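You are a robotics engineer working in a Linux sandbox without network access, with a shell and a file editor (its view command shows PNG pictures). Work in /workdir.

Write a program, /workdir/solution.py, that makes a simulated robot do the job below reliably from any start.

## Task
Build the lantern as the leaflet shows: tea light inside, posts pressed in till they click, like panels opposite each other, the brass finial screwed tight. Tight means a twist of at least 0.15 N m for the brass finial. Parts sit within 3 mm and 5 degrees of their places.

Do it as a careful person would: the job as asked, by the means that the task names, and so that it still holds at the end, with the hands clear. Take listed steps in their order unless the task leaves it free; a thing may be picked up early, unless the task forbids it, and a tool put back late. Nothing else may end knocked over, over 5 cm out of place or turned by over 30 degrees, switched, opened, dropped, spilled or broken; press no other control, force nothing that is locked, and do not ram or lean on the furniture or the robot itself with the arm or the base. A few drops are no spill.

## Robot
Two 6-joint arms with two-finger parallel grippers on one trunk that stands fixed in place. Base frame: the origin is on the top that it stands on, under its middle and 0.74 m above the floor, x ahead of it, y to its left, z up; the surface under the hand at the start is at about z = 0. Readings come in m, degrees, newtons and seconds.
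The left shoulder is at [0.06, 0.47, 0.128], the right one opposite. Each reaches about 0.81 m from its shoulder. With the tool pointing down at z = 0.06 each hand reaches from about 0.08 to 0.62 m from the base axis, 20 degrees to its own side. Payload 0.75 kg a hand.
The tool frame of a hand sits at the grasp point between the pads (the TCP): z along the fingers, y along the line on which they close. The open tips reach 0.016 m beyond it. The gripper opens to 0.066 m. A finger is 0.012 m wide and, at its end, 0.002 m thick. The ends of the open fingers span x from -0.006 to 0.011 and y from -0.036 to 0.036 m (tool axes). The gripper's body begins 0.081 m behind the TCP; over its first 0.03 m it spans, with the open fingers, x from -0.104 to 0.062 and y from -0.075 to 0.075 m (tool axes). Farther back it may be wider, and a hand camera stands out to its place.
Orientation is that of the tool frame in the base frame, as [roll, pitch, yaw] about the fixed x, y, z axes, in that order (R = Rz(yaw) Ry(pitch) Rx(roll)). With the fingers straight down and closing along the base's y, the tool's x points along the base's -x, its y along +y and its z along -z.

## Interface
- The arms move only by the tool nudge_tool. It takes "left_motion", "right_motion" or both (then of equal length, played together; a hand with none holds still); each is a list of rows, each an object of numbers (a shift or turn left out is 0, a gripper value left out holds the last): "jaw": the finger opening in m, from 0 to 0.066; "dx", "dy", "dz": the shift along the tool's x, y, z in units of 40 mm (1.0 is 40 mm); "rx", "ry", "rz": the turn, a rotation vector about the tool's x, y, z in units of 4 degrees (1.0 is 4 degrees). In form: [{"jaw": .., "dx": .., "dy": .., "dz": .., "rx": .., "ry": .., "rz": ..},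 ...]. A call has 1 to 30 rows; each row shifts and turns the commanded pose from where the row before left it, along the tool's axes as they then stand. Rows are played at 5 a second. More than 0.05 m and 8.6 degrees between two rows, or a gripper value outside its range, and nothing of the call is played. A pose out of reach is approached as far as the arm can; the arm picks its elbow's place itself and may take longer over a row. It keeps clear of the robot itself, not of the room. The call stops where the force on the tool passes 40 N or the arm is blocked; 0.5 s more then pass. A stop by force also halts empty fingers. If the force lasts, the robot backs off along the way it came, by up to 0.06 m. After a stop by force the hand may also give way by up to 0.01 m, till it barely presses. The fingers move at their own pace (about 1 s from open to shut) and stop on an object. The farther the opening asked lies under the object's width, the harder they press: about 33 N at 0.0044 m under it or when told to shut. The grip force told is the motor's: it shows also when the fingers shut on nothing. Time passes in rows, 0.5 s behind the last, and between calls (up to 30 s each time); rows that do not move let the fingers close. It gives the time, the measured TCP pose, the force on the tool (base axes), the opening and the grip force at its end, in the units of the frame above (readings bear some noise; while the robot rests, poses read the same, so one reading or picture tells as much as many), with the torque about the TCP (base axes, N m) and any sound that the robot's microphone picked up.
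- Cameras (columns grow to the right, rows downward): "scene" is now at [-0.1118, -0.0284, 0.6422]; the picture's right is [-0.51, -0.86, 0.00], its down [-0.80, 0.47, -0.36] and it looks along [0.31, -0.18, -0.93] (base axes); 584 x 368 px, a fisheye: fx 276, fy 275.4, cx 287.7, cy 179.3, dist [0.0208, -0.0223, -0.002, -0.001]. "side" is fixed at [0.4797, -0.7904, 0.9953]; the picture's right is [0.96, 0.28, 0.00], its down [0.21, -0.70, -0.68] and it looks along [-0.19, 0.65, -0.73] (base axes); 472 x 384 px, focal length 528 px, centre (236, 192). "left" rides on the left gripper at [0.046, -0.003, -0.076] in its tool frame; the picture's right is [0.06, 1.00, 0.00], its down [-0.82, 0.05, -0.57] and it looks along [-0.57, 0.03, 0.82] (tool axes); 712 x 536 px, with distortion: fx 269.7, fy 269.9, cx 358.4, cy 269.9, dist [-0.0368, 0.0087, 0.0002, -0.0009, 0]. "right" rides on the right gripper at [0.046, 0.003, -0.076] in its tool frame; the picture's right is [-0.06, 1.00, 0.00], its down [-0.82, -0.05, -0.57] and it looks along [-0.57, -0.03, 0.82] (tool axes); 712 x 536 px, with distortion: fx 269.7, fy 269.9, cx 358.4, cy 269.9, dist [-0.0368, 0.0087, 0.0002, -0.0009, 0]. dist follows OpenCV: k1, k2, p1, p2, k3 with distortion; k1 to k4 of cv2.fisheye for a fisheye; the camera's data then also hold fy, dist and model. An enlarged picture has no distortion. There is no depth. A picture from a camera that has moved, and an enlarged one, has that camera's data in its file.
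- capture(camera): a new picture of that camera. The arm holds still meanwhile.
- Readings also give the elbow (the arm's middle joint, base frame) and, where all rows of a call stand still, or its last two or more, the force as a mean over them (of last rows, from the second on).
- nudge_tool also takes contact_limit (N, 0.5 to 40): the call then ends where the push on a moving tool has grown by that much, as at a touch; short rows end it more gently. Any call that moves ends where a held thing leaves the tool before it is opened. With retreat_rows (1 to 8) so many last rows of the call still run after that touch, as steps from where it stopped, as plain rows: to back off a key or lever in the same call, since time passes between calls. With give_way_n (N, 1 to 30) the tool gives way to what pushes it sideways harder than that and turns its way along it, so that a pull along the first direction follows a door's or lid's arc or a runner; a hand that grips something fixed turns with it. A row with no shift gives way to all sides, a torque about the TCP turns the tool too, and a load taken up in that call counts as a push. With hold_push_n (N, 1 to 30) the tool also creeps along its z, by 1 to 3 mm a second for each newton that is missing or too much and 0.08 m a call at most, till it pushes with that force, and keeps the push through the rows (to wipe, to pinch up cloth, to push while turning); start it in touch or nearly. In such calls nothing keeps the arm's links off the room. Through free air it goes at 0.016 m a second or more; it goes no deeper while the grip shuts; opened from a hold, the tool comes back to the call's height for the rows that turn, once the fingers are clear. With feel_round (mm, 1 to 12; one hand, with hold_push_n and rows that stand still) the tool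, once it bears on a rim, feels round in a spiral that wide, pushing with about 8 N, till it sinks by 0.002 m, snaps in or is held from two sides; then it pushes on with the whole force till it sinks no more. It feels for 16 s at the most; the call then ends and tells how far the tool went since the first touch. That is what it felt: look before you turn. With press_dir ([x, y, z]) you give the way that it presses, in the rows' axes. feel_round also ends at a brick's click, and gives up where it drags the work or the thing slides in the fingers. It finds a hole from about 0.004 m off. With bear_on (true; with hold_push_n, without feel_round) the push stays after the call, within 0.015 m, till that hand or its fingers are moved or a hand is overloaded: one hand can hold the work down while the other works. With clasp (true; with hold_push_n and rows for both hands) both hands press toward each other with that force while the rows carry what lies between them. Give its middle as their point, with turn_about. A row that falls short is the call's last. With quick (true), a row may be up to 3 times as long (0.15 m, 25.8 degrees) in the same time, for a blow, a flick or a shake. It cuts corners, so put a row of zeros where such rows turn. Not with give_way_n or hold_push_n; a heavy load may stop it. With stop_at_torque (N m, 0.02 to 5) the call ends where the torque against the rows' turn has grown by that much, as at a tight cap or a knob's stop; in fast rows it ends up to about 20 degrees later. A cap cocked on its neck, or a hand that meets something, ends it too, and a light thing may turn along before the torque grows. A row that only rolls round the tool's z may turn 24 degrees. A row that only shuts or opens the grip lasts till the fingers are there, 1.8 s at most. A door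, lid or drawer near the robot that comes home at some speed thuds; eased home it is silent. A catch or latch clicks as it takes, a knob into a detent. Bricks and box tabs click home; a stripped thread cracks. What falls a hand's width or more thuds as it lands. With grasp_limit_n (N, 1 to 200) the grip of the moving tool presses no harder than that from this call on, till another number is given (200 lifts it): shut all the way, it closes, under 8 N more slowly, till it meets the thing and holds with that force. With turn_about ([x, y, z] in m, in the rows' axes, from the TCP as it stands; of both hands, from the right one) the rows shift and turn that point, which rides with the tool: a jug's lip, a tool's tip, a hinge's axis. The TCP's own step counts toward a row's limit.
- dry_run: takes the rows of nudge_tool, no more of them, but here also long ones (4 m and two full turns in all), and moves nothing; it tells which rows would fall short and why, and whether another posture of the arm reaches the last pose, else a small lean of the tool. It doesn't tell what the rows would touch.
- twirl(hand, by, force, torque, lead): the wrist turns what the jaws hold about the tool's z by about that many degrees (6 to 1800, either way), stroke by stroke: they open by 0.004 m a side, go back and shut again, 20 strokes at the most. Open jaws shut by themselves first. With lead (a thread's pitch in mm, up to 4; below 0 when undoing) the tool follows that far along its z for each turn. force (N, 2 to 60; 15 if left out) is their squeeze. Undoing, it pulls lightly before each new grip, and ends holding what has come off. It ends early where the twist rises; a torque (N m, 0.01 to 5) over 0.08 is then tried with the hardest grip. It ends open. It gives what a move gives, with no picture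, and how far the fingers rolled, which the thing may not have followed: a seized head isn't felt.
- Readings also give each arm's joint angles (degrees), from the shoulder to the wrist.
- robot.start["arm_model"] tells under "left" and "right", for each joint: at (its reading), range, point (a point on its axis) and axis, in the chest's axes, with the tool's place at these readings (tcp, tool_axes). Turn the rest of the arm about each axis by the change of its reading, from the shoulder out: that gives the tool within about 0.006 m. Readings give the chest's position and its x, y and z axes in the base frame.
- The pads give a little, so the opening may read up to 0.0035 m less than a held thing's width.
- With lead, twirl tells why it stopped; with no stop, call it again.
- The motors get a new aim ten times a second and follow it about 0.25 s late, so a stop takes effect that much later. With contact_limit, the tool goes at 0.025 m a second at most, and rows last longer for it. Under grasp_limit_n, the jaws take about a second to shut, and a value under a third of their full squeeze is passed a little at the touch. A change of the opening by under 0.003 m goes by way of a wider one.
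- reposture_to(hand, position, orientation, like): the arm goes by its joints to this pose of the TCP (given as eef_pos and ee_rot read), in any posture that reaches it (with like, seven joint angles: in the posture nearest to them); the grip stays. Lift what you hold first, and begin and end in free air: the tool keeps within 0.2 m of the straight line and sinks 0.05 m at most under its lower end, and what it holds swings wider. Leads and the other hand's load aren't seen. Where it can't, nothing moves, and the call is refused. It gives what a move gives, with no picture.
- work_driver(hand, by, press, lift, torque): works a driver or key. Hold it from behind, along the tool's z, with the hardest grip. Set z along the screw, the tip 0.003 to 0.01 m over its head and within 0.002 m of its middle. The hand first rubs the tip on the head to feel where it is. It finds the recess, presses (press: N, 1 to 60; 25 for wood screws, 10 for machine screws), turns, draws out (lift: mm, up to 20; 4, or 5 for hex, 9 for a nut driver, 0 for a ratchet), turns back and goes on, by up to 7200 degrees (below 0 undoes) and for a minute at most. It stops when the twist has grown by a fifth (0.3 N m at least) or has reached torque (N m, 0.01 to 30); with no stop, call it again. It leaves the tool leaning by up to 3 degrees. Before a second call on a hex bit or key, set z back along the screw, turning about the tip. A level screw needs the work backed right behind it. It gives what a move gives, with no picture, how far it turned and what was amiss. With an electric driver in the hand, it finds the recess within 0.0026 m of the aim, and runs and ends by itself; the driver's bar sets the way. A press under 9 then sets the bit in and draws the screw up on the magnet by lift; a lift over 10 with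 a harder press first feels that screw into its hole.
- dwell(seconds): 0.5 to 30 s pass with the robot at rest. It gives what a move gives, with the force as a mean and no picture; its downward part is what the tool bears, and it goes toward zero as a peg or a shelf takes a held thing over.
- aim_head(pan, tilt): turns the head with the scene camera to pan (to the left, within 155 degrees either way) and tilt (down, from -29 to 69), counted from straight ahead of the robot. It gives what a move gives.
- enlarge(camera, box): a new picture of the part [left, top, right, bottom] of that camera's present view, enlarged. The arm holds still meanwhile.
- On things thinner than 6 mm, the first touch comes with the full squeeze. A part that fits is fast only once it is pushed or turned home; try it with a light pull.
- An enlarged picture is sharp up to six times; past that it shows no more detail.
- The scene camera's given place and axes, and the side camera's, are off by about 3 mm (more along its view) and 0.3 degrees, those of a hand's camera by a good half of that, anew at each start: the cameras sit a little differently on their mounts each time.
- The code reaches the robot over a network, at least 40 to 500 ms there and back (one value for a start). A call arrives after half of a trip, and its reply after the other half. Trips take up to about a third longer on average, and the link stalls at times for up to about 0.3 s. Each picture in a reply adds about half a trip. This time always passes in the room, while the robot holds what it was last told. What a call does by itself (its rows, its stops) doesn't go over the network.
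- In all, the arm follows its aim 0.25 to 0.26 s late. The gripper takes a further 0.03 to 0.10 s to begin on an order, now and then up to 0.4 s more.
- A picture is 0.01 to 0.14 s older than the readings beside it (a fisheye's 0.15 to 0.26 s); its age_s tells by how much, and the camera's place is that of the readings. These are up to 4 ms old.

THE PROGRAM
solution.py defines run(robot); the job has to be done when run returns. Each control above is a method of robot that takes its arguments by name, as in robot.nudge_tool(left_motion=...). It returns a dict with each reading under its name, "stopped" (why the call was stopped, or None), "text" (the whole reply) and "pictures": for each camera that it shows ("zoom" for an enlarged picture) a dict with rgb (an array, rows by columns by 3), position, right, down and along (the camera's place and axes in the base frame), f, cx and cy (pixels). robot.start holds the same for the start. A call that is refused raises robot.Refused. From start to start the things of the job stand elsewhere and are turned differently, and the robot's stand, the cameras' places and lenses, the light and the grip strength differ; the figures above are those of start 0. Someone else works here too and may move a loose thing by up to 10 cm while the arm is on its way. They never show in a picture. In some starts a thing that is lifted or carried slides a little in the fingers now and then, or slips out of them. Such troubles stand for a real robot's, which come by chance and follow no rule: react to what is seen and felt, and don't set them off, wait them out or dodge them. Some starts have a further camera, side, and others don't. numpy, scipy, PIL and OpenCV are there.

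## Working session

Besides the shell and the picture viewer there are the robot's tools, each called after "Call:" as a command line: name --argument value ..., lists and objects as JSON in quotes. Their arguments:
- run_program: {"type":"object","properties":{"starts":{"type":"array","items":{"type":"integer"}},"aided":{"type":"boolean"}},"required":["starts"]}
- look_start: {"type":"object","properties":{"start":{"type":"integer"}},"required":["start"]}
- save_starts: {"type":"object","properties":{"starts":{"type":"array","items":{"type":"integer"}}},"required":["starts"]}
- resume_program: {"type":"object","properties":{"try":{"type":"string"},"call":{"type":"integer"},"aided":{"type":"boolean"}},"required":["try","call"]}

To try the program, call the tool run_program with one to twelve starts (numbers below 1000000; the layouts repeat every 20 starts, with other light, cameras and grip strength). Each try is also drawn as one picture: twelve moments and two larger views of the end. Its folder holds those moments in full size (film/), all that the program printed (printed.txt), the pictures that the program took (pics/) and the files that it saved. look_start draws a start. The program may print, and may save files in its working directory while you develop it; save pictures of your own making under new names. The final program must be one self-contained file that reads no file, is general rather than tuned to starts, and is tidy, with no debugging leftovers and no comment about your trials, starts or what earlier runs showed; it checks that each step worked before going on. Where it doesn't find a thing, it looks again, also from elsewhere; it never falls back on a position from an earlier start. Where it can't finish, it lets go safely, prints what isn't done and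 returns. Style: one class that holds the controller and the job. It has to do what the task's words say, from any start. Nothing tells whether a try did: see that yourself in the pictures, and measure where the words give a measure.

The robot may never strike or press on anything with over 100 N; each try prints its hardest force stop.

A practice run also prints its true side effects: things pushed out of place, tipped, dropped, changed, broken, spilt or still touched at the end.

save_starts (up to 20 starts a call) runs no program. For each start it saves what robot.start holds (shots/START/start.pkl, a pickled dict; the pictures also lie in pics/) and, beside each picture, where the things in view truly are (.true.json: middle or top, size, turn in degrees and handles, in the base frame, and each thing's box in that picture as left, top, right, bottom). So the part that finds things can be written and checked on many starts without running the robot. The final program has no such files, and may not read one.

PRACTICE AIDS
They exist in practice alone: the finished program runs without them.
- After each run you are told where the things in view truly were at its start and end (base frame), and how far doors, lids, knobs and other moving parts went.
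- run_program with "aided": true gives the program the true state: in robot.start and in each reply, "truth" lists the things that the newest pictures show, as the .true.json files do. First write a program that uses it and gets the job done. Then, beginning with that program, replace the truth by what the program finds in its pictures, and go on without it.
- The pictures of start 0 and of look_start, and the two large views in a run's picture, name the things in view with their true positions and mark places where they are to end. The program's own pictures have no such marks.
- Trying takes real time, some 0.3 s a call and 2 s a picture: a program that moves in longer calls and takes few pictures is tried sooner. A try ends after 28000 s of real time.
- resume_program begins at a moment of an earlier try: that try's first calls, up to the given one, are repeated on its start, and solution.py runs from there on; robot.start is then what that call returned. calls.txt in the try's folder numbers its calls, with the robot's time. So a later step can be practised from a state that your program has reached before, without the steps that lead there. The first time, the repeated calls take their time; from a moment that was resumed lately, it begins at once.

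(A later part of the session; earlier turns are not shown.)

```bash
cd /workdir; cat src/c_arm.py
```

```text
# ---------------------------------------------------------------------------- the controller

JOINT_AXES = np.eye(3)[[2, 1, 1, 2, 1, 2]]
JOINT_RANGE = np.array([[-170, -88, 14, -110, 10, -168], [170, 78, 160, 110, 122, 168]]) * DEG
FRICTION = np.array([0.35, 0.48, 0.38, 0.14, 0.12, 0.26]) * DEG
LEVERS = np.array([0.55, 0.55, 0.4, 0.25, 0.25, 0.2])
WIDEST = 0.066
BACK = 0.05
HOVER = 0.012


def grasp(yaw, tilt, at=(0, 0, 0)):
    """The tool's pose with its pads at a point and its fingers leaning from straight down toward a bearing."""
    result = pose(turn=(0, 0, yaw)) @ pose(turn=(0, 180 - tilt, 0))
    result[:3, 3] = at - result[:3, :3] @ PAD
    return result


def reachable(joints):
    return (joints > JOINT_RANGE[0]).all() and (joints < JOINT_RANGE[1]).all()


class Unfinished(Exception):
    """The job can't go on."""


class Mishap(Exception):
    """A step went wrong, and is worth another try."""


class Lantern:
    def __init__(self, robot):
        self.robot = robot
        self.readings = dict(robot.start)
        self.plain = dict(robot.start["pictures"])
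        self.stand = np.eye(4)
        self.scene = None
        self.parts = {}
        self.arms = {hand: self.describe_arm(hand) for hand in HANDS}

    def ask(self, control, **arguments):
        reply = getattr(self.robot, control)(**arguments)
        self.readings.update(reply)
        if "commanded pose is now the measured one" in reply["text"]:
            for hand in HANDS:
                if hand + "_motion" in arguments or hand == arguments.get("hand"):
                    self.arms[hand].aim = self.read_pose(hand)
        return reply

    # ------------------------------------------------------------------------ the arms' model

    def describe_arm(self, hand):
        model = self.robot.start["arm_model"][hand]
        points = np.array([model["point"][joint] for joint in (1, 3, 5)] + [model["tcp"]])
        upper, fore, tool = np.linalg.norm(np.diff(points, axis=0), axis=1)
        errors = np.tile([0.8 * MM] * 3 + [0.1 * DEG] * 3, (8, 1))
        errors[0], errors[7] = [5 * MM] * 3 + [0.6 * DEG] * 3, [1.7 * MM] * 3 + [0.2 * DEG] * 3
        errors[1:7, 3:] += JOINT_AXES * DEG
        read = self.read_pose(hand)
        return SimpleNamespace(shoulder=points[0] + self.readings["chest position"], lengths=(upper, fore, tool),
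                               mount=inverse(read) @ lens_pose(self.plain[hand]), aim=read, sag=np.zeros(6),
                               error_sizes=errors.ravel(), errors=np.zeros((8, 6)), sightings=[], held=None)

    def read_pose(self, hand):
        turn = Rotation.from_euler("xyz", self.readings[hand + "_ee_rot"], degrees=True).as_rotvec(degrees=True)
        return pose(self.readings[hand + "_eef_pos"], turn)

    def links(self, hand, joints):
        """The frames of the arm's foot, its six joints and the tool, as the motors reckon them."""
        upper, fore, tool = self.arms[hand].lengths
        frames = [pose(self.arms[hand].shoulder)]
        for angle, axis, length in zip(joints, JOINT_AXES, (0, 0, upper, fore, 0, 0)):
            frames.append(frames[-1] @ pose(UP * length, axis * angle / DEG))
        return frames + [frames[-1] @ pose(UP * tool)]

    def joints(self, hand, read):
        upper, fore, tool = self.arms[hand].lengths
        x, y, z = read[:3, 3] - tool * read[:3, 2] - self.arms[hand].shoulder
        waist = np.arctan2(y, x)
        elbow = np.arccos(np.clip((x * x + y * y + z * z - upper ** 2 - fore ** 2) / (2 * upper * fore), -1, 1))
        shoulder = np.arctan2(np.hypot(x, y), z) - np.arctan2(fore * np.sin(elbow), upper + fore * np.cos(elbow))
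        wrist = (pose(turn=(0, -(shoulder + elbow) / DEG, 0)) @ pose(turn=(0, 0, -waist / DEG)) @ read)[:3, :3]
        return np.array([waist, shoulder, elbow, np.arctan2(wrist[1, 2], wrist[0, 2]),
                         np.arccos(np.clip(wrist[2, 2], -1, 1)), np.arctan2(wrist[2, 1], -wrist[2, 0])])

    def warp(self, hand, frames):
        """What turns a read pose into the true one in the board's frame, at this posture."""
        result = self.stand
        for frame, error in zip(frames, self.arms[hand].errors):
            result = result @ frame @ moved(np.eye(4), error) @ inverse(frame)
        return result

    def tool_at(self, hand, joints):
        frames = self.links(hand, joints)
        return self.warp(hand, frames[:7]) @ frames[7]

    def posture(self, hand):
        return self.joints(hand, self.read_pose(hand))

    def tool(self, hand):
        return self.tool_at(hand, self.posture(hand))

    def posture_for(self, hand, tool, rounds=3):
        """The joint readings at which the tool truly has this pose."""
        joints = self.joints(hand, inverse(self.stand) @ tool)
        for _ in range(rounds):
            joints = self.joints(hand, inverse(self.warp(hand, self.links(hand, joints)[:7])) @ tool)
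        return joints

    def lens_frames(self, hand, read_lens):
        return self.links(hand, self.joints(hand, read_lens @ inverse(self.arms[hand].mount)))[:7] + [read_lens]

    def calibrate(self, hand, read_lens, true_lens, covariance):
        """Adds a sighting of the grid and finds the small errors of the links that explain all sightings best."""
        arm = self.arms[hand]
        noise = np.linalg.inv(np.linalg.cholesky(covariance + np.diag([0.35 * MM] * 3 + [0.07 * DEG] * 3) ** 2))
        frames = self.lens_frames(hand, read_lens)
        slopes = np.hstack([doubt([1 / MM] * 3, [1 / DEG] * 3, self.stand @ frame,
                                  self.stand[:3, :3] @ (frame - read_lens)[:3, 3]) for frame in frames])
        arm.sightings.append((frames, true_lens, noise, noise @ slopes * arm.error_sizes))
        slopes = np.vstack([sighting[3] for sighting in arm.sightings])
        for _ in range(2):
            misses = np.concatenate([noise @ gap(self.warp(hand, frames) @ frames[7], seen)
                                     for frames, seen, noise, _ in arm.sightings])
            step = np.linalg.solve(slopes.T @ slopes + np.eye(48), slopes.T @ misses - arm.errors.ravel() / arm.error_sizes)
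            arm.errors = arm.errors + (step * arm.error_sizes).reshape(8, 6)

    # ------------------------------------------------------------------------ moving

    def rows(self, hand, aims):
        rows, arm = [], self.arms[hand]
        for aim in aims:
            step = gap(arm.aim, aim)
            count = int(max(np.linalg.norm(step[:3]) / 0.045, np.linalg.norm(step[3:]) / (8 * DEG))) + 1
            for _ in range(count):
                local = (step.reshape(2, 3) / count) @ arm.aim[:3, :3] / [[0.04], [4 * DEG]]
                rows.append(dict(zip(("dx", "dy", "dz", "rx", "ry", "rz"), local.ravel().tolist())))
                arm.aim = moved(arm.aim, step / count)
        return rows

    def play(self, hand, aims, jaw=None, **options):
        rows = self.rows(hand, aims)
        if jaw is not None:
            rows[0]["jaw"] = float(jaw)
        for first in range(0, len(rows), 30):
            reply = self.ask("nudge_tool", **{hand + "_motion": rows[first:first + 30]}, **options)
            if reply["stopped"]:
                break
        return reply

    def follow(self, hand, path, jaw=None, learn=True, **options):
        """Moves through postures, aiming beyond each by what friction and weight hold the joints back."""
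        arm, start = self.arms[hand], self.posture(hand)
        ways = np.clip(np.diff([start, *path], axis=0) * min(len(path), 6) / (0.08 * DEG), -1, 1)
        aims = [self.links(hand, joints + arm.sag + 0.7 * FRICTION * way)[7] for joints, way in zip(path, ways)]
        reply = self.play(hand, aims, jaw, **options)
        if learn and not reply["stopped"]:
            end = self.posture(hand)
            lag = self.joints(hand, arm.aim) - end
            slid = (abs(ways[-1]) == 1) & (abs(end - start) > 0.1 * DEG)
            arm.sag = np.clip(arm.sag + 0.3 * slid * (lag - 0.7 * FRICTION * ways[-1] - arm.sag), lag - FRICTION, lag + FRICTION)
            arm.sag = np.clip(arm.sag, -1.5 * DEG, 1.5 * DEG)
        return reply

    def line(self, hand, start, goal, pace):
        """Postures along a straight line of the tool, so far apart, ending gently."""
        step = gap(start, goal)
        count = int(max(np.linalg.norm(step[:3]), 0.2 * np.linalg.norm(step[3:])) / pace) + 1
        shares = [*np.arange(1, count) / count, *([1 - 0.3 / count] if count > 1 else []), 1]
        return [self.posture_for(hand, moved(start, step * share)) for share in shares]

    def glide(self, hand, goal, pace=0.012, **options):
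        return self.follow(hand, self.line(hand, self.tool(hand), goal, pace), **options)

    def settle(self, hand, goal, point=PAD, across=0.6 * MM, along=1.0 * MM, turn=0.6, tries=6):
        """Brings a point of the tool to its place until the readings agree."""
        for _ in range(tries):
            tool = self.tool(hand)
            miss = carry(goal, point) - carry(tool, point)
            if np.hypot(*miss[:2]) < across and abs(miss[2]) < along and np.linalg.norm(gap(tool, goal)[3:]) < turn * DEG:
                return True
            self.glide(hand, goal)
        return False

    def rest(self, hand, jaw=None, rows=1):
        """Aims where the arm is, so that it neither creeps nor presses."""
        aim = self.links(hand, self.posture(hand) + self.arms[hand].sag)[7]
        return self.play(hand, [aim] * rows, jaw)

    def set_jaw(self, hand, opening, **options):
        return self.ask("nudge_tool", **{hand + "_motion": [{"jaw": float(opening)}]}, **options)

    # ------------------------------------------------------------------------ keeping clear

    def fixtures(self):
        pedestals = [placed([PEDESTAL], self.stand @ pose(arm.shoulder * [1, 1, 0]))[0] for arm in self.arms.values()]
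        return placed([TABLE, BOARD, HOLDER, RACK] + SURROUNDINGS, np.eye(4)) + placed(MAST, self.stand) + pedestals

    def part_solids(self, without=()):
        return [solid for name, part in self.parts.items() if name not in without and part.pose is not None
                for solid in placed(part.shape.solids, part.pose)]

    def arm_solids(self, hand, lens=True):
        opening, joints = self.readings[hand + "_width"], self.posture(hand)
        frames = self.links(hand, joints)
        gripper = finger(opening, 1) + finger(opening, -1) + PALM + [LENS] * lens
        return (placed(gripper, self.tool_at(hand, joints))
                + placed([prism(-35, 335, 84)], self.stand @ frames[2]) + placed([prism(-35, 335, 84)], self.stand @ frames[3]))

    def obstacles(self, hand, without=()):
        other = HANDS[hand == "left"]
        return self.fixtures() + self.part_solids((*without, self.arms[hand].held)) + self.arm_solids(other)

    def hand_skin(self, opening, load=None):
        """Points on the gripper, and on what it holds, with the room that each needs."""
        blade = FINGER_SKIN + [0, opening / 2, 0]
        points = np.r_[blade, blade * [1, -1, 1], PALM_SKIN]
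        room = np.interp(points[:, 2], (-0.08, 0.0), (0.005, 0.002))
        if load is not None:
            points, room = np.r_[points, load], np.r_[room, np.zeros(len(load))]
        return points, room

    def clearance(self, hand, joints, tool, skin, solids):
        """How far the gripper and the forearm stay from the solids."""
        frames = self.links(hand, joints)
        forearm = carry(self.stand, np.linspace(frames[3][:3, 3], frames[5][:3, 3], 9))
        points, room = np.r_[carry(tool, skin[0]), forearm], np.r_[skin[1], np.full(9, 0.045)]
        near = [solid for solid, far in zip(solids, distances(points[::16], solids).min(0)) if far < 0.11]
        return min((distances(points, near).min(1) - room).min(), 0.05) if near else 0.05

    def load_skin(self, hand):
        part = self.parts.get(self.arms[hand].held)
        return carry(part.hold, part.shape.skin) if part else None

    def route(self, hand, goal, jaw):
        """Postures that lead to a pose by the joints, rising on the way as far as they must to keep clear."""
        start, end = self.posture(hand), self.posture_for(hand, goal)
        skin = self.hand_skin(max(jaw, self.readings[hand + "_width"]), self.load_skin(hand))
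        solids = self.obstacles(hand)

        def room(joints):
            tool = self.tool_at(hand, joints)
            return self.clearance(hand, joints, tool, skin, solids), tool[:3, 3]

        def between(first, second, pace):
            count = int(np.linalg.norm((second - first) * LEVERS) / pace) + 1
            return list(np.linspace(first, second, count + 1)[1:])

        def free(first, second):
            path = between(first, second, 0.02)
            for joints in path[1::3] + path[0::3] + path[2::3]:
                clear, at = room(joints)
                if clear < min(0.02, *[0.8 * near - 2 * MM + 0.1 * np.linalg.norm(at - there) for near, there in ends]):
                    return False
            return True

        def lifts(joints):
            read = self.links(hand, joints)[7]
            inward = unit((self.arms[hand].shoulder - read[:3, 3]) * [1, 1, 0])
            lifted = [self.joints(hand, pose((UP + back * inward) * height) @ read)
                      for height in (0.02, 0.045, 0.075, 0.11, 0.16, 0.22) for back in (0, 0.6)]
            lifted += [joints + np.array([0, -1, 0, 0, 1, 0]) * angle * DEG for angle in (6, 12, 20, 30)]
            return [joints] + [each for each in lifted if reachable(each) and free(joints, each)]

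        ends = [room(start), room(end)]
        vias = (start, end)
        if not free(*vias):
            ups, downs = lifts(start), lifts(end)
            pairs = sorted([(up, down) for up in ups for down in downs],
                           key=lambda pair: np.linalg.norm((np.array(pair) - [start, end]) * LEVERS, axis=1).sum())
            vias = next((pair for pair in pairs if free(*pair)), None)
            if vias is None:
                return None
        path = [start] + between(start, vias[0], 0.02) + between(*vias, 0.04) + between(vias[1], end, 0.02)
        while len(path) > 1 and np.allclose(path[-1], end):
            path.pop()
        return path[1:] + [end + 0.3 * (path[-1] - end), end]

    def travel(self, hand, goal, jaw=None):
        path = self.route(hand, goal, jaw or 0)
        if path is None:
            raise Unfinished(f"the {hand} arm finds no clear way")
        return self.follow(hand, path, jaw)

    def parking(self, hand):
        side = 1 if hand == "left" else -1
        return self.stand @ grasp(-10 * side, 0, self.arms[hand].shoulder + [0.22, -0.02 * side, 0.14])

    def park(self, hand):
        if np.linalg.norm(gap(self.tool(hand), self.parking(hand))[:3]) > 0.03:
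            self.travel(hand, self.parking(hand))

    # ------------------------------------------------------------------------ looking

    def look(self, camera, target, span):
        """An enlarged picture, so many pixels of the plain one wide, around a place."""
        plain = self.plain[camera]
        height, width = plain["rgb"].shape[:2]
        lens = self.scene if camera == "scene" else self.tool(camera) @ self.arms[camera].mount
        half = np.array([span, span if camera == "scene" else span * height / width]) / 2
        middle = np.clip(raw_pixels(plain, carry(inverse(lens), [target]))[0], half, np.array([width, height]) - half)
        box = [int(round(edge)) for edge in np.r_[middle - half, middle + half]]
        picture = self.ask("enlarge", camera=camera, box=box)["pictures"]["zoom"]
        view = SimpleNamespace(rgb=picture["rgb"], f=picture["f"], centre=np.array([picture["cx"], picture["cy"]]) - 0.5,
                               lens=lens, camera=camera, located=False)
        if camera != "scene":
            read = lens_pose(picture)
            view.lens = self.warp(camera, self.lens_frames(camera, read)) @ read
            sure = len(self.arms[camera].sightings) >= 3
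            found = locate(view, 0 if sure else 3)
            if found and (not sure or (abs(gap(view.lens, found[0])) < [4 * MM] * 3 + [DEG] * 3).all()):
                self.calibrate(camera, read, *found)
                view.lens, view.located = found[0], True
            view.posture = self.joints(camera, read @ inverse(self.arms[camera].mount))
        view.tones = edge_image(view)
        view.robot = [solid for hand in HANDS for solid in self.arm_solids(hand, hand != camera)]
        return view

    def measure(self, name, guess, spread, views):
        others = placed([BOARD, HOLDER, RACK], np.eye(4)) + self.part_solids([name])
        for view in views:
            view.screens = others + view.robot
        return fit(self.parts[name].shape, guess, spread, views)

    def find_board(self):
        """Finds the green mat in the scene camera's view, and with its grid the camera's true pose."""
        for pan, tilt in ((0, 62), (12, 56), (-12, 66)):
            self.ask("aim_head", pan=pan, tilt=tilt)
            self.plain["scene"] = self.ask("capture", camera="scene")["pictures"]["scene"]
            self.scene = read = lens_pose(self.plain["scene"])
            view = self.look("scene", on_plane(read, UP)[0], 280)
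            logs = np.log(cv2.GaussianBlur(view.rgb.astype(np.float32), (0, 0), 2) + 8)
            green = (logs[..., 1] - logs[..., 0]) * (logs[..., 1] > np.log(60)) - (logs[..., 1] <= np.log(60))
            cells = np.stack(np.meshgrid(np.arange(-0.5, 0.5, 0.004), np.arange(-0.6, 0.6, 0.004), [MAT], indexing="ij"), -1)[:, :, 0]
            pattern = cells[90:185, 65:235]
            pattern = bare_mat(pattern, UP * 99).astype(np.float32)
            trials = []
            for yaw in range(-15, 16, 3):
                frame = pose((0.3, 0, 0), (0, 0, yaw))
                flat = sample(np.clip(green, *np.percentile(green, (35, 92))).astype(np.float32), pixels(view, carry(frame, cells)))
                _, score, _, (column, row) = cv2.minMaxLoc(cv2.matchTemplate(flat, pattern, cv2.TM_CCOEFF))
                trials.append((score, yaw, frame @ pose(((row - 90) * 0.004, (column - 65) * 0.004, 0))))
            view.lens = inverse(max(trials)[2]) @ read
            found = locate(view, 2)
            if found:
                self.scene = view.lens = found[0]
                origin = on_plane(read, unit(inverse(self.scene)[:3, 3]), 0.0)[0]
                self.stand = inverse(pose(origin, (0, 0, yaw_of(read @ inverse(self.scene)))))
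                self.parts["base"] = SimpleNamespace(shape=SHAPES["base"], pose=pose(UP * MAT))
                view.robot = []
                base = self.measure("base", pose(UP * MAT), doubt((2, 2, 0.1), (0.05, 0.05, 1)), [view])
                if base.match > 0.2:
                    self.parts["base"].pose = base.pose
                    return view
        raise Unfinished("the board is not in sight")
```

```bash
cd /workdir; cat src/d_plan.py src/e_job.py dev/build.sh dev/devtail.py dev/e5.py dev/dv.py
```

```text
    # ------------------------------------------------------------------------ planning grips

    def opening_for(self, name):
        return min(self.parts[name].shape.width + 0.02, WIDEST)

    def grip_on(self, name, yaw, tilt):
        """The tool's pose in a part's frame, with the lowest corner of the fingertips at the part's grip height."""
        tips = 0.007 * abs(np.cos(tilt * DEG)) + max(0.007 * np.sin(tilt * DEG), -0.005 * np.sin(tilt * DEG))
        return grasp(yaw, tilt, UP * (self.parts[name].shape.grip + tips))

    def strain(self, hand, tool, lift, skin, solids):
        """How awkward it is to have the tool here, to draw it back and to raise it: None if it can't be done."""
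        if not reachable(self.joints(hand, inverse(self.stand) @ tool) * [1, 1, 1.3, 0.9, 1, 0.95]):
            return None
        poses = [tool] + [tool @ pose(UP * -back) for back in (0.008, 0.028, BACK)]
        poses += [raised(tool, height) for height in np.linspace(0, lift, int(lift / 0.03) + 2)[1:]]
        error = inverse(self.warp(hand, self.links(hand, self.joints(hand, inverse(self.stand) @ tool))[:7]))
        postures = np.array([self.joints(hand, error @ each) for each in poses])
        if not all(reachable(joints) for joints in postures):
            return None
        room = []
        for joints, each in zip(postures, poses):
            room.append(self.clearance(hand, joints, each, skin, solids))
            if room[-1] < 0:
                return None
        _, _, elbow, roll, pitch, twist = postures.T / DEG
        return (2 * max(0, 1 - min(room[1:]) / 0.008) + (max(0, 45 - elbow.min()) / 25) ** 2 + (abs(roll).max() / 70) ** 2
                + (max(0, 35 - pitch.min()) / 15) ** 2 + (abs(twist).max() / 170) ** 4)

    def best_turn(self, hand, name, frame, grip, lift, solids):
        """Of the ways round that a part looks the same, the easiest to hold with this grip: strain and pose."""
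        skin, turns = self.hand_skin(self.opening_for(name)), self.parts[name].shape.turns
        frames = [frame @ pose(turn=(0, 0, yaw)) for yaw in np.arange(turns) * 360 / turns]
        rated = [(self.strain(hand, each @ grip, lift, skin, solids), each) for each in frames]
        return min([pair for pair in rated if pair[0] is not None], key=lambda pair: pair[0], default=None)

    def plan(self, name, start, goal, rise, tilts, around=None):
        """The hand and grip that suit both taking a part at one pose and setting it down at another."""
        best = None
        for hand in HANDS:
            solids = self.fixtures() + self.part_solids([name])
            for rank, tilt in enumerate(tilts):
                if best and 0.25 * rank > best.strain:
                    break
                grip = self.grip_on(name, 0, tilt)
                take = self.best_turn(hand, name, start, grip, self.lift_for(name), around or solids)
                put = take and self.best_turn(hand, name, goal, grip, rise + HOVER, solids)
                if put and (not best or take[0] + put[0] + 0.25 * rank < best.strain):
                    best = SimpleNamespace(hand=hand, grip=grip, start=take[1], goal=goal, strain=take[0] + put[0] + 0.25 * rank)
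        return best

    def lift_for(self, name):
        return 0.032 if name.startswith(("post", "panel")) else 0.02

    # ------------------------------------------------------------------------ taking and setting down

    def holding(self, hand):
        width = self.parts[self.arms[hand].held].shape.width
        return max(width - 0.004, 0.0006) < self.readings[hand + "_width"] < width + 0.004

    def take(self, name, plan):
        hand, part, arm = plan.hand, self.parts[name], self.arms[plan.hand]
        self.park(HANDS[hand == "left"])
        self.travel(hand, plan.start @ plan.grip @ pose(UP * -BACK), self.opening_for(name))
        view = self.look(hand, carry(plan.start, part.shape.corners.mean(0)), 420)
        spread = doubt((1, 1, 0.3), (1, 1, 1.5)) if name.startswith(("post", "panel")) else doubt((3, 3, 0.5), (1, 1, 5))
        seen = self.measure(name, plan.start, spread, [view])
        part.pose = seen.pose
        tool = part.pose @ plan.grip
        self.glide(hand, tool @ pose(UP * -0.006))
        self.settle(hand, tool, across=1.2 * MM, along=1.2 * MM, turn=0.8, tries=4)
        self.set_jaw(hand, 0)
        arm.held, part.hold = name, inverse(self.tool(hand)) @ part.pose
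        if not self.holding(hand):
            raise Mishap(f"the fingers missed the {name}")
        self.glide(hand, raised(self.tool(hand), self.lift_for(name)), 0.006)

    def inspect_load(self, hand, target):
        """Measures how the held part sits in the fingers."""
        name = self.arms[hand].held
        part, tool = self.parts[name], self.tool(hand)
        guess = tool @ part.hold
        middle = carry(guess, part.shape.corners.mean(0))
        size = np.ptp(part.shape.corners, axis=0).max()
        views = [self.look(hand, (middle + target[:3, 3]) / 2, 420), self.look("scene", middle, 60 + 300 * size)]
        tool = self.tool(hand)
        guess = tool @ part.hold
        seen = self.measure(name, guess, doubt((2, 1, 2), (1.5, 3, 1.5), tool, carry(tool, PAD) - guess[:3, 3]), views)
        part.hold = inverse(tool) @ seen.pose
        return views

    def press(self, hand, force, **options):
        down = self.arms[hand].aim[:3, :3].T @ -UP
        return self.ask("nudge_tool", **{hand + "_motion": [{"dz": 0.0}] * 3}, hold_push_n=force, press_dir=down.tolist(), **options)

    def let_go(self, hand):
        name = self.arms[hand].held
        self.parts[name].pose = self.tool(hand) @ self.parts[name].hold
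        self.rest(hand)
        self.set_jaw(hand, self.opening_for(name))
        self.arms[hand].held = None
        self.glide(hand, self.tool(hand) @ pose(UP * -BACK), 0.008)

    def insert(self, name, hand, goal, rise, force):
        part = self.parts[name]
        goal = self.best_turn(hand, name, goal, inverse(part.hold), rise + HOVER, self.obstacles(hand))[1]
        self.travel(hand, raised(goal, rise + HOVER) @ inverse(part.hold))
        self.inspect_load(hand, raised(goal, rise))
        self.settle(hand, raised(goal, rise + 0.004) @ inverse(part.hold), part.hold[:3, 3], 0.9 * MM, 2.5 * MM)
        self.note('aimed', gmm(goal, self.tool(hand) @ part.hold))
        for _ in range(4):
            reply = self.press(hand, force, feel_round=3)
            self.note('felt', gmm(goal, self.tool(hand) @ part.hold), reply.get('heard'))
            if (self.tool(hand) @ part.hold - goal)[2, 3] < 0.002:
                break
        self.inspect_load(hand, goal)
        if name == "finial":
            return
        self.let_go(hand)

    def install(self, name, goal, rise, tilts, force):
        plan = self.plan(name, self.parts[name].pose, goal, rise, tilts)
        self.note(name, plan.hand, mm(plan.start @ plan.grip), plan.strain)
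        self.take(name, plan)
        self.insert(name, plan.hand, goal, rise, force)
        self.parts[name].pose = goal
        self.check(name.replace(' ', ''))
        return plan.hand
#!/bin/sh
cd /workdir; cat src/*.py dev/dv.py dev/devtail.py "$@" > solution.py; python3 -m py_compile solution.py


import pickle, time, os
class Dev(Lantern):
    log=[]; count=0; t0=time.time()
    def ask(self,control,**kw):
        try: r=super().ask(control,**kw)
        finally: Dev.count+=1
        Dev.log.append(dict(n=Dev.count,name=control,kw=kw,r={k:v for k,v in r.items() if k!='pictures'},aim={h:a.aim.copy() for h,a in self.arms.items()}))
        if r.get('stopped'): print('   STOP',Dev.count,control,r['stopped'])
        return r
    def note(self,*a): print(f"[{Dev.count} {self.readings['clock']:.0f}s]",*a)
    def check(self,tag):
        pickle.dump({k:v for k,v in self.__dict__.items() if k!='robot'},open(f'ck_{tag}.pkl','wb')); self.note('checkpoint',tag)
    def restore(self,path):
        self.__dict__.update(pickle.load(open(path,'rb'))); self.readings.update(self.robot.start)
    def measure(self,name,guess,spread,views):
        r=super().measure(name,guess,spread,views)
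        self.note('fit',name,mm(r.pose),'d',gmm(guess,r.pose),round(float(r.match),2),r.points)
        sheet([draw(v,[(self.parts[name].shape,r.pose)],crop=400) for v in views],len(views),f'fit_{Dev.count:03d}_{name.replace(" ","")}.png')
        return r
    def dump(self): pickle.dump(Dev.log,open('log.pkl','wb')); print('real',round(time.time()-Dev.t0))
def run(robot):
    x=Dev(robot)
    try: main(x)
    finally: x.dump()
NAMES={'battery tea light':'tea light','lantern roof':'roof','copper roof step':'copper step','black roof step':'black step','brass finial':'finial'}
def setup(x):
    for h in HANDS:
        q=x.posture(h); e=x.joints(h,x.parking(h)); x.follow(h,list(np.linspace(q,e,12)[1:]),jaw=0.066)
    x.find_board(); x.note('stand',mm(x.stand))
    tr={t['name']:t for t in x.robot.start['truth']+x.readings['truth']}; b=np.array(tr['lantern base']['centre'])*[1,1,0]
    for k,n in NAMES.items():
        t=tr[k]; x.parts[n]=SimpleNamespace(shape=SHAPES[n],pose=pose((np.array(t['centre'])-b)*[1,1,0]+UP*t['foot_top_z'][0],(0,0,t['yaw'])))
    for i,(a,b) in enumerate([(5,225),(-50,225),(5,170),(-50,170)]): x.parts[f'post{i}']=SimpleNamespace(shape=SHAPES['post'],pose=pose(np.array([a,b,9])*MM))
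    for i,a in enumerate([-57,47,-5,99]): x.parts[f'panel{i}']=SimpleNamespace(shape=SHAPES['panel'],pose=pose(np.array([a,-205,9])*MM,(0,0,90)))
    for h,s in zip(HANDS,(1,-1)):
        for yaw,tilt,at in((-90,0,(0.0,0.15,0.22)),(-20,-15,(0.08,0.17,0.21)),(-110,25,(0.03,0.12,0.19))):
            T=grasp(yaw*s,tilt,np.array(at)*[1,s,1]); x.travel(h,T); v=x.look(h,on_plane(x.tool(h)@x.arms[h].mount,np.array([0,-0.25,1]))[0],480)
        x.park(h)
    x.check('setup')
def steps(x):
    B=x.parts['base'].pose
    S=[('tea light',B@pose((0,0,0.012)),0.010,(15,30,0,45,-15),8)]
    S+=[(f'post{i}',B@pose((a*MM,b*MM,0.012)),0.010,(30,40,20,50),15) for i,(a,b) in enumerate(SOCKETS)]
    S+=[(f'panel{i}',B@pose((a*MM,b*MM,0.022),(0,0,90*(b==0))),0.114,(30,20,40,10,50,0,60,-15,-30,-45),6) for i,(a,b) in enumerate([(48,0),(-48,0),(0,48),(0,-48)])]
    R=B@pose((0,0,0.128))
    S+=[('roof',R,0.008,(15,30,0,45,-15),8),('copper step',R@pose((0,0,0.022)),0.035,(15,30,0,45,-15),6),('black step',R@pose((0,0,0.034)),0.023,(15,30,0,45,-15),6),('finial',R@pose((0,0,0.046)),0.011,(0,),6)]
    return S
def main(x):
    setup(x)
    for s in steps(x): h=x.install(*s)
    r=x.ask('twirl',hand=h,by=1800,torque=0.2,lead=1.0); print(r['text'][-500:])
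def draw(view,items,scale=1.0,crop=None):
    im=(255*(view.rgb/255)**0.7).astype(np.uint8); pts=[]
    for form,frame in items:
        eye=view.lens[:3,3]; le=carry(inverse(frame),eye)
        fc=np.einsum("nkj,nj->nk",form.faces,unit(le-form.points)); cr=(form.faces[:,0]*form.faces[:,1]).sum(1)
        k=(fc.max(1)>0)&((fc.min(1)<0)|(cr<0.6)|(cr>0.9999)); P=carry(frame,form.points)
        k&=in_sight(form.points,le,form.solids)&in_sight(P,eye,view.screens)&within(view,pixels(view,P)); pts.append(pixels(view,P[k]))
    pts=np.concatenate(pts); lo=np.zeros(2,int)
    if crop and len(pts):
        lo=np.maximum(pts.min(0)-20,0).astype(int); hi=(pts.max(0)+20).astype(int); im=im[lo[1]:hi[1],lo[0]:hi[0]]; scale=crop/max(im.shape[:2])
    elif crop: scale=crop/max(im.shape[:2])
    im=cv2.resize(im,None,fx=scale,fy=scale,interpolation=cv2.INTER_CUBIC)
    for u in (pts-lo+0.5)*scale-0.5: cv2.circle(im,(int(u[0]*16),int(u[1]*16)),12,(255,0,255),-1,cv2.LINE_AA,4)
    if crop: im=np.pad(im[:crop,:crop],((0,max(0,crop-im.shape[0])),(0,max(0,crop-im.shape[1])),(0,0)))
    return im
def sheet(ims,cols,path):
    H=max(i.shape[0] for i in ims); W=max(i.shape[1] for i in ims)
    ims=[np.pad(i,((0,H-i.shape[0]),(0,W-i.shape[1]),(0,0))) for i in ims]; ims+=[ims[0]*0]*(-len(ims)%cols)
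    cv2.imwrite(path,np.vstack([np.hstack(ims[i:i+cols]) for i in range(0,len(ims),cols)])[...,::-1])
def mm(T): return np.round(np.r_[T[:3,3]*1000,Rotation.from_matrix(T[:3,:3]).as_euler('xyz',degrees=True)],1)
def gmm(A,B): return np.round(gap(A,B)*[1e3,1e3,1e3,57.3,57.3,57.3],1)
np.set_printoptions(precision=2,suppress=True,linewidth=220)
```

View /workdir/start0/pics/000_scene.png

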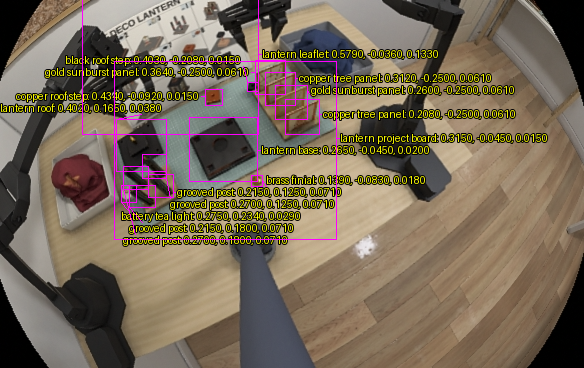

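```bash
cd /workdir; cat dev/lay.py; python3 dev/lay.py; ls out shots shots/0 shots/0/pics runs/010_start1 runs/010_start1/pics; cat runs/010_start1/printed.txt | cut -c1-220
```

```text
import json,pickle,glob
import numpy as np
for s in range(20):
    d=pickle.load(open(f'shots/{s}/start.pkl','rb'))
    T={}
    for f in sorted(glob.glob(f'shots/{s}/pics/*.true.json')):
        for t in json.load(open(f))['things']:
            if 'size' in t: T[(t['name'],tuple(t['centre']))]=t
            else: 
                if s==2: print(t)
    print('---',s,list(d['pictures']),d['left_eef_pos'],d['right_eef_pos'],d['head pan, tilt'])
    b=[t for t in T.values() if t['name']=='lantern base'][0]
    print('   base',b['centre'],b['yaw'], end=' | ')
    for k in sorted(T):
        t=T[k]
        if t['name'] in('lantern base',): continue
        r=np.round((np.array(t['centre'])-b['centre'])[:2]*1000).astype(int).tolist()
        if t['name'] in ('grooved post',) or 'panel' in t['name']: print(t['name'][:2],r,int(t['yaw']),end=' ')
        else: print(t['name'].replace('lantern ','').replace('battery ',''),r,int(t['yaw']),t['foot_top_z'][0],end='; ')
    print()
--- 0 ['scene', 'right', 'left', 'side'] [0.3415, 0.0871, 0.2211] [0.3532, -0.2224, 0.223] [-30.6, 68.8]
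   base [0.265, -0.045, 0.02] -90.0 | tea light [10, 279] -39 0.009; black roof step [138, -163] -126 0.009; brass finial [-126, -38] -174 0.0; copper roof step [169, -47] -108 0.009; co [-57, -205] -90 co [47, -205] -90 go [-5, -205] -90 go [99, -205] -90 gr [-50, 170] -90 gr [-50, 225] -90 gr [5, 170] -90 gr [5, 225] -90 leaflet [314, 9] -90 0.0; project board [50, 0] -90 0.0; roof [137, 210] -179 0.009; 
--- 1 ['scene', 'right', 'left', 'side'] [0.3332, 0.115, 0.2215] [0.3162, -0.1555, 0.2228] [-0.9, 54.7]
   base [0.215, 0.005, 0.02] -90.0 | tea light [95, -117] -65 0.009; black roof step [40, 132] 15 0.009; brass finial [95, 105] 3 0.009; copper roof step [169, 48] -44 0.009; co [-57, -205] -90 co [47, -205] -90 go [-5, -205] -90 go [99, -205] -90 gr [-50, 170] -90 gr [-50, 225] -90 gr [5, 170] -90 gr [5, 225] -90 leaflet [315, 13] -90 0.0; project board [50, 0] -90 0.0; roof [132, 240] -85 0.009; 
{'name': 'blue t-shirt', 'centre': [0.459, -0.31, 0.038], 'corners': [[0.349, -0.33, 0.005], [0.437, -0.405, 0.006], [0.56, -0.265, 0.012], [0.463, -0.221, 0.028]], 'top_z': 0.117, 'box': [-3, 172, 90, 255]}
{'name': 'blue t-shirt', 'centre': [0.459, -0.31, 0.038], 'corners': [[0.349, -0.33, 0.005], [0.437, -0.405, 0.006], [0.56, -0.265, 0.012], [0.463, -0.221, 0.028]], 'top_z': 0.117, 'box': [53, 147, 219, 327]}
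{'name': 'blue t-shirt', 'centre': [0.459, -0.31, 0.038], 'corners': [[0.349, -0.33, 0.005], [0.437, -0.405, 0.006], [0.56, -0.265, 0.012], [0.463, -0.221, 0.028]], 'top_z': 0.117, 'box': [343, 46, 404, 106]}
{'name': 'blue t-shirt', 'centre': [0.459, -0.31, 0.038], 'corners': [[0.349, -0.33, 0.005], [0.437, -0.405, 0.006], [0.56, -0.265, 0.012], [0.463, -0.221, 0.028]], 'top_z': 0.117}
--- 2 ['scene', 'right', 'left', 'side'] [0.2788, 0.2195, 0.326] [0.3449, -0.065, 0.2211] [-4.1, 68.8]
   base [0.315, 0.105, 0.02] -90.0 | tea light [168, -171] 140 0.009; black roof step [176, 78] 131 0.009; brass finial [109, 54] 32 0.009; copper roof step [129, -6] 147 0.009; co [-57, -205] -90 co [47, -205] -90 go [-5, -205] -90 go [99, -205] -90 gr [-50, 170] -90 gr [-50, 225] -90 gr [5, 170] -90 gr [5, 225] -90 project board [50, 0] -90 0.0; roof [122, 222] -87 0.009; 
--- 3 ['scene', 'right', 'left', 'side'] [0.3496, 0.0414, 0.2209] [0.3139, -0.2771, 0.3044] [-12.8, 65.8]
   base [0.265, -0.045, 0.02] -90.0 | tea light [151, -31] 41 0.009; black roof step [136, -197] -169 0.009; brass finial [133, -287] -35 0.009; copper roof step [123, 45] -118 0.009; co [-57, -205] -90 co [47, -205] -90 go [-5, -205] -90 go [99, -205] -90 gr [-50, 170] -90 gr [-50, 225] -90 gr [5, 170] -90 gr [5, 225] -90 leaflet [310, 0] -90 0.0; project board [50, 0] -90 0.0; roof [111, 167] 8 0.009; 
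--- 4 ['scene', 'right', 'left', 'side'] [0.3162, 0.1588, 0.2701] [0.344, -0.0706, 0.2214] [-17.6, 53.4]
   base [0.265, 0.005, 0.02] -90.0 | tea light [115, 85] -43 0.009; black roof step [175, -71] 162 0.009; brass finial [-136, 146] 176 0.0; copper roof step [117, -4] -71 0.009; co [-57, -205] -90 co [47, -205] -90 go [-5, -205] -90 go [99, -205] -90 gr [-50, 170] -90 gr [-50, 225] -90 gr [5, 170] -90 gr [5, 225] -90 leaflet [310, 0] -90 0.0; project board [50, 0] -90 0.0; roof [122, 222] -87 0.009; 
--- 5 ['scene', 'right', 'left', 'side'] [0.3307, 0.1237, 0.2525] [0.3253, -0.1352, 0.2222] [17.0, 41.0]
   base [0.215, 0.055, 0.02] -90.0 | tea light [-36, 104] -71 0.009; black roof step [179, -49] 160 0.009; brass finial [-10, -289] -147 0.009; copper roof step [131, -117] 165 0.009; co [-57, -205] -90 co [47, -205] -90 go [-5, -205] -90 go [99, -205] -90 gr [-50, 170] -90 gr [-50, 225] -90 gr [5, 170] -90 gr [5, 225] -90 leaflet [310, 0] -90 0.0; project board [50, 0] -90 0.0; roof [122, 222] -87 0.009; 
--- 6 ['scene', 'right', 'left', 'side'] [0.3484, 0.0545, 0.2212] [0.2798, -0.2167, 0.2935] [1.1, 44.0]
   base [0.265, 0.005, 0.02] -90.0 | tea light [-115, -80] -85 -0.001; black roof step [-14, -116] -102 0.009; brass finial [179, -249] -99 0.009; copper roof step [167, -46] -100 0.009; co [-57, -205] -90 co [47, -205] -90 go [-5, -205] -90 go [99, -205] -90 gr [-50, 170] -90 gr [-50, 225] -90 gr [5, 170] -90 gr [5, 225] -90 leaflet [310, 0] -90 0.0; project board [50, 0] -90 0.0; roof [117, 188] 17 0.009; 
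--- 7 ['scene', 'right', 'left', 'side'] [0.3426, 0.0845, 0.2208] [0.316, -0.1552, 0.223] [26.8, 60.1]
   base [0.315, 0.005, 0.02] -90.0 | tea light [21, 111] -64 0.009; black roof step [-80, 102] 38 0.009; brass finial [-138, -162] 98 -0.011; copper roof step [-115, -102] -68 0.0; co [-57, -205] -90 co [47, -205] -90 go [-5, -205] -90 go [99, -205] -90 gr [-50, 170] -90 gr [-50, 225] -90 gr [5, 170] -90 gr [5, 225] -90 leaflet [310, 0] -90 0.0; project board [50, 0] -90 0.0; roof [122, 222] -87 0.009; 
--- 8 ['scene', 'right', 'left', 'side'] [0.3174, 0.1552, 0.2231] [0.3198, -0.1489, 0.2458] [23.3, 68.8]
   base [0.265, 0.055, 0.02] -90.0 | tea light [96, 103] 1 0.009; black roof step [182, 91] 10 0.009; brass finial [93, -129] 99 0.009; copper roof step [148, -171] 174 0.009; co [-57, -205] -90 co [47, -205] -90 go [-5, -205] -90 go [99, -205] -90 gr [-50, 170] -90 gr [-50, 225] -90 gr [5, 170] -90 gr [5, 225] -90 leaflet [310, 0] -90 0.0; project board [50, 0] -90 0.0; roof [122, 222] -87 0.009; 
--- 9 ['scene', 'right', 'left', 'side'] [0.3164, 0.1571, 0.2221] [0.3066, -0.1756, 0.2647] [3.0, 44.6]
   base [0.265, 0.055, 0.02] -90.0 | tea light [-116, -124] -149 -0.003; black roof step [-62, 279] 51 0.009; brass finial [186, -246] 152 0.009; copper roof step [173, 7] -1 0.009; co [-57, -205] -90 co [47, -205] -90 go [-5, -205] -90 go [99, -205] -90 gr [-50, 170] -90 gr [-50, 225] -90 gr [5, 170] -90 gr [5, 225] -90 leaflet [316, 13] -90 0.0; project board [50, 0] -90 0.0; roof [105, 197] -1 0.009; 
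--- 10 ['scene', 'right', 'left', 'side'] [0.3235, 0.1428, 0.2538] [0.3273, -0.1296, 0.2468] [26.7, 55.9]
   base [0.265, 0.005, 0.02] -90.0 | tea light [-117, -57] -45 -0.003; black roof step [-23, 103] 177 0.009; brass finial [127, -72] -72 0.009; copper roof step [165, 6] -18 0.009; co [-57, -205] -90 co [47, -205] -90 go [-5, -205] -90 go [99, -205] -90 gr [-50, 170] -90 gr [-50, 225] -90 gr [5, 170] -90 gr [5, 225] -90 leaflet [310, 0] -90 0.0; project board [50, 0] -90 0.0; roof [-82, 320] 95 0.0; 
--- 11 ['scene', 'right', 'left', 'side'] [0.3364, 0.1046, 0.222] [0.3628, -0.2059, 0.223] [7.5, 63.7]
   base [0.315, 0.005, 0.02] -90.0 | tea light [44, -116] 45 0.009; black roof step [151, -207] -153 0.009; brass finial [-217, -191] -168 0.0; copper roof step [103, -48] -94 0.009; co [-57, -205] -90 co [47, -205] -90 go [-5, -205] -90 go [99, -205] -90 gr [-50, 170] -90 gr [-50, 225] -90 gr [5, 170] -90 gr [5, 225] -90 project board [50, 0] -90 0.0; roof [122, 222] -87 0.009; 
--- 12 ['scene', 'right', 'left', 'side'] [0.2879, 0.2063, 0.3073] [0.3436, -0.0759, 0.2429] [22.1, 46.1]
   base [0.215, 0.055, 0.02] -90.0 | tea light [-117, 59] -135 -0.003; black roof step [-77, 293] -118 0.009; brass finial [-41, 132] -10 0.009; copper roof step [-102, -228] -53 0.0; co [-57, -205] -90 co [47, -205] -90 go [-5, -205] -90 go [99, -205] -90 gr [-50, 170] -90 gr [-50, 225] -90 gr [5, 170] -90 gr [5, 225] -90 leaflet [314, 22] -91 0.0; project board [50, 0] -90 0.0; roof [122, 222] -87 0.009; 
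--- 13 ['scene', 'right', 'left', 'side'] [0.3209, 0.1488, 0.269] [0.3258, -0.1335, 0.2438] [-19.8, 64.5]
   base [0.265, 0.005, 0.02] -90.0 | tea light [-89, -104] -177 0.009; black roof step [-112, -15] -51 0.0; brass finial [75, -122] 87 0.009; copper roof step [144, 112] 0 0.009; co [-57, -205] -90 co [47, -205] -90 go [-5, -205] -90 go [99, -205] -90 gr [-50, 170] -90 gr [-50, 225] -90 gr [5, 170] -90 gr [5, 225] -90 leaflet [310, 0] -90 0.0; project board [50, 0] -90 0.0; roof [122, 222] -87 0.009; 
--- 14 ['scene', 'right', 'left', 'side'] [0.3434, 0.0802, 0.2211] [0.3551, -0.2191, 0.2236] [-9.7, 52.7]
   base [0.265, 0.055, 0.02] -90.0 | tea light [51, -109] 127 0.009; black roof step [115, 47] -118 0.009; brass finial [162, -252] 3 0.009; copper roof step [-183, -185] -33 0.0; co [-57, -205] -90 co [47, -205] -90 go [-5, -205] -90 go [99, -205] -90 gr [-50, 170] -90 gr [-50, 225] -90 gr [5, 170] -90 gr [5, 225] -90 project board [50, 0] -90 0.0; roof [122, 222] -87 0.009; 
--- 15 ['scene', 'right', 'left', 'side'] [0.296, 0.1944, 0.263] [0.283, -0.0461, 0.2601] [-3.0, 46.7]
   base [0.315, 0.005, 0.02] -90.0 | tea light [-154, 226] -85 0.0; black roof step [25, 264] -170 0.009; brass finial [-77, 115] 159 0.009; copper roof step [163, 2] 151 0.009; co [-57, -205] -90 co [47, -205] -90 go [-5, -205] -90 go [99, -205] -90 gr [-50, 170] -90 gr [-50, 225] -90 gr [5, 170] -90 gr [5, 225] -90 project board [50, 0] -90 0.0; roof [122, 222] -87 0.009; 
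--- 16 ['scene', 'right', 'left', 'side'] [0.3925, 0.403, 0.2668] [0.2872, -0.0042, 0.2203] [22.2, 68.8]
   base [0.215, 0.055, 0.02] -90.0 | tea light [3, 280] -122 0.009; black roof step [178, 102] -22 0.009; brass finial [-140, -34] 36 -0.014; copper roof step [-43, -106] -97 0.009; co [-57, -205] -90 co [47, -205] -90 go [-5, -205] -90 go [99, -205] -90 gr [-50, 170] -90 gr [-50, 225] -90 gr [5, 170] -90 gr [5, 225] -90 project board [50, 0] -90 0.0; roof [122, 222] -87 0.009; 
--- 17 ['scene', 'right', 'left', 'side'] [0.3386, 0.2453, 0.2448] [0.3496, -0.0336, 0.2208] [11.7, 68.8]
   base [0.265, 0.005, 0.02] -90.0 | tea light [-97, 149] 153 0.009; black roof step [100, -7] 165 0.009; brass finial [91, 95] 0 0.009; copper roof step [7, 110] -153 0.009; co [-57, -205] -90 co [47, -205] -90 go [-5, -205] -90 go [99, -205] -90 gr [-50, 170] -90 gr [-50, 225] -90 gr [5, 170] -90 gr [5, 225] -90 leaflet [310, 0] -90 0.0; project board [50, 0] -90 0.0; roof [122, 222] -87 0.009; 
--- 18 ['scene', 'right', 'left', 'side'] [0.3468, 0.0645, 0.221] [0.3334, -0.2529, 0.2656] [22.1, 53.0]
   base [0.165, -0.045, 0.02] -90.0 | tea light [-115, 248] 64 -0.003; black roof step [-134, -86] -49 0.0; brass finial [-13, -120] -94 0.009; copper roof step [154, -138] 64 0.009; co [-57, -205] -90 co [47, -205] -90 go [-5, -205] -90 go [99, -205] -90 gr [-50, 170] -90 gr [-50, 225] -90 gr [5, 170] -90 gr [5, 225] -90 leaflet [316, 10] -90 0.0; project board [50, 0] -90 0.0; roof [122, 222] -87 0.009; 
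--- 19 ['scene', 'right', 'left', 'side'] [0.3266, 0.1345, 0.2504] [0.3287, -0.1269, 0.2569] [-13.2, 68.8]
   base [0.265, 0.055, 0.02] -90.0 | tea light [-8, -120] -89 0.009; black roof step [140, -190] -100 0.009; brass finial [-68, -276] 101 0.009; copper roof step [140, 53] -30 0.009; co [-57, -205] -90 co [47, -205] -90 go [-5, -205] -90 go [99, -205] -90 gr [-50, 170] -90 gr [-50, 225] -90 gr [5, 170] -90 gr [5, 225] -90 leaflet [310, 0] -90 0.0; project board [50, 0] -90 0.0; roof [122, 222] -87 0.009; 
out:
a.png
b.png
c.png
c5.pkl
d.png
e.png
k1.pkl
m.png
m0.png
m1.png

runs/010_start1:
calls.txt
ck_post0.pkl
ck_setup.pkl
ck_tealight.pkl
film
film.png
fit_005_base.png
fit_021_tealight.png
fit_029_tealight.png
fit_033_tealight.png
fit_040_post0.png
fit_048_post0.png
fit_060_post0.png
log.pkl
pics
printed.txt
solution.py

runs/010_start1/pics:
000_left.json
000_left.png
000_right.json
000_right.png
000_scene.json
000_scene.png
000_side.json
000_side.png
005_scene.json
005_scene.png
006_zoom.json
006_zoom.png
009_zoom.json
009_zoom.png
012_zoom.json
012_zoom.png
015_zoom.json
015_zoom.png
019_zoom.json
019_zoom.png
022_zoom.json
022_zoom.png
025_zoom.json
025_zoom.png
030_zoom.json
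030_zoom.png
039_zoom.json
039_zoom.png
040_zoom.json
040_zoom.png
044_zoom.json
044_zoom.png
045_zoom.json
045_zoom.png
055_zoom.json
055_zoom.png
064_zoom.json
064_zoom.png
065_zoom.json
065_zoom.png
081_zoom.json
081_zoom.png
082_zoom.json
082_zoom.png

shots:
0
1
10
11
12
13
14
15
16
17
18
19
2
3
4
5
6
7
8
9

shots/0:
pics
start.pkl

shots/0/pics:
000_left.json
000_left.png
000_left.true.json
000_right.json
000_right.png
000_right.true.json
000_scene.json
000_scene.png
000_scene.true.json
000_side.json
000_side.png
000_side.true.json
[5 8s] fit base [ 0.1  0.4  9.   0.   0.  -0. ] d [ 0.1  0.4 -0.   0.   0.  -0. ] 0.42 505
[5 8s] stand [-215.8   -3.9    0.     0.     0.     0.1]
[19 52s] checkpoint setup
[19 52s] tea light right [  94.4 -115.8   38.5  180.    15.   115. ] 0.3755116868838234
[21 61s] fit tea light [  95.4 -116.9    8.9    0.     0.1  -64.7] d [ 0.4  0.1 -0.1  0.1  0.   0.3] 0.35 143
[29 78s] fit tea light [ 2.7  2.3 47.1  0.2  0.6 75. ] d [ 0.4  0.9 -1.  -1.2  1.   0.1] 0.31 130
[30 81s] aimed [ 0.1  0.5 14.3 -0.   0.1  0. ]
[31 99s] felt [ 0.2  2.5  0.5  0.8 -0.3  0.2] None
[33 99s] fit tea light [ 0.6  2.5 21.7 -0.8 -2.9 75.2] d [ 0.2 -0.4  0.4  1.8 -1.3 -0. ] 0.3 104
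[36 106s] checkpoint tealight
[36 106s] post0 left [ 10.  225.   72.4 180.   40.   -0. ] 3.3828141483028267
[40 123s] fit post0 [   4.9  225.9    8.9   -0.     0.1 -179.6] d [-0.1  0.9 -0.1  0.  -0.1  0.4] 0.42 167
[48 141s] fit post0 [ 45.  -47.3  44.3  -0.6   0.1 -92.1] d [ 1.1  1.   0.3 -0.1  0.8 -1.4] 0.34 353
[54 149s] aimed [ 0.5 -0.1 13.9  0.2 -0.3 -0.1]
[55 167s] felt [ 2.5 -7.4  8.1 -2.3 -0.7  1.9] None
[56 184s] felt [ 2.6 -9.   6.7 -2.5 -0.8 -0.5] None
[57 201s] felt [ 2.3 -9.8  5.1 -2.6 -0.8 -1.2] None
[58 218s] felt [  2.  -10.8   3.6  -2.7  -0.7  -1. ] None
[60 218s] fit post0 [ 50.3 -49.7  24.4   1.1   7.1 -91.4] d [ 0.   8.9 -0.2  9.7 -0.5 -0.3] 0.31 348
[63 226s] checkpoint post0
real 485
Traceback (most recent call last):
  File "solution.py", line 1004, in run
    try: main(x)
         ~~~~^^^
  File "solution.py", line 1031, in main
    for s in steps(x): h=x.install(*s)
                         ~~~~~~~~~^^^^
  File "solution.py", line 952, in install
    self.note(name, plan.hand, mm(plan.start @ plan.grip), plan.strain)
                    ^^^^^^^^^
AttributeError: 'NoneType' object has no attribute 'hand'
```

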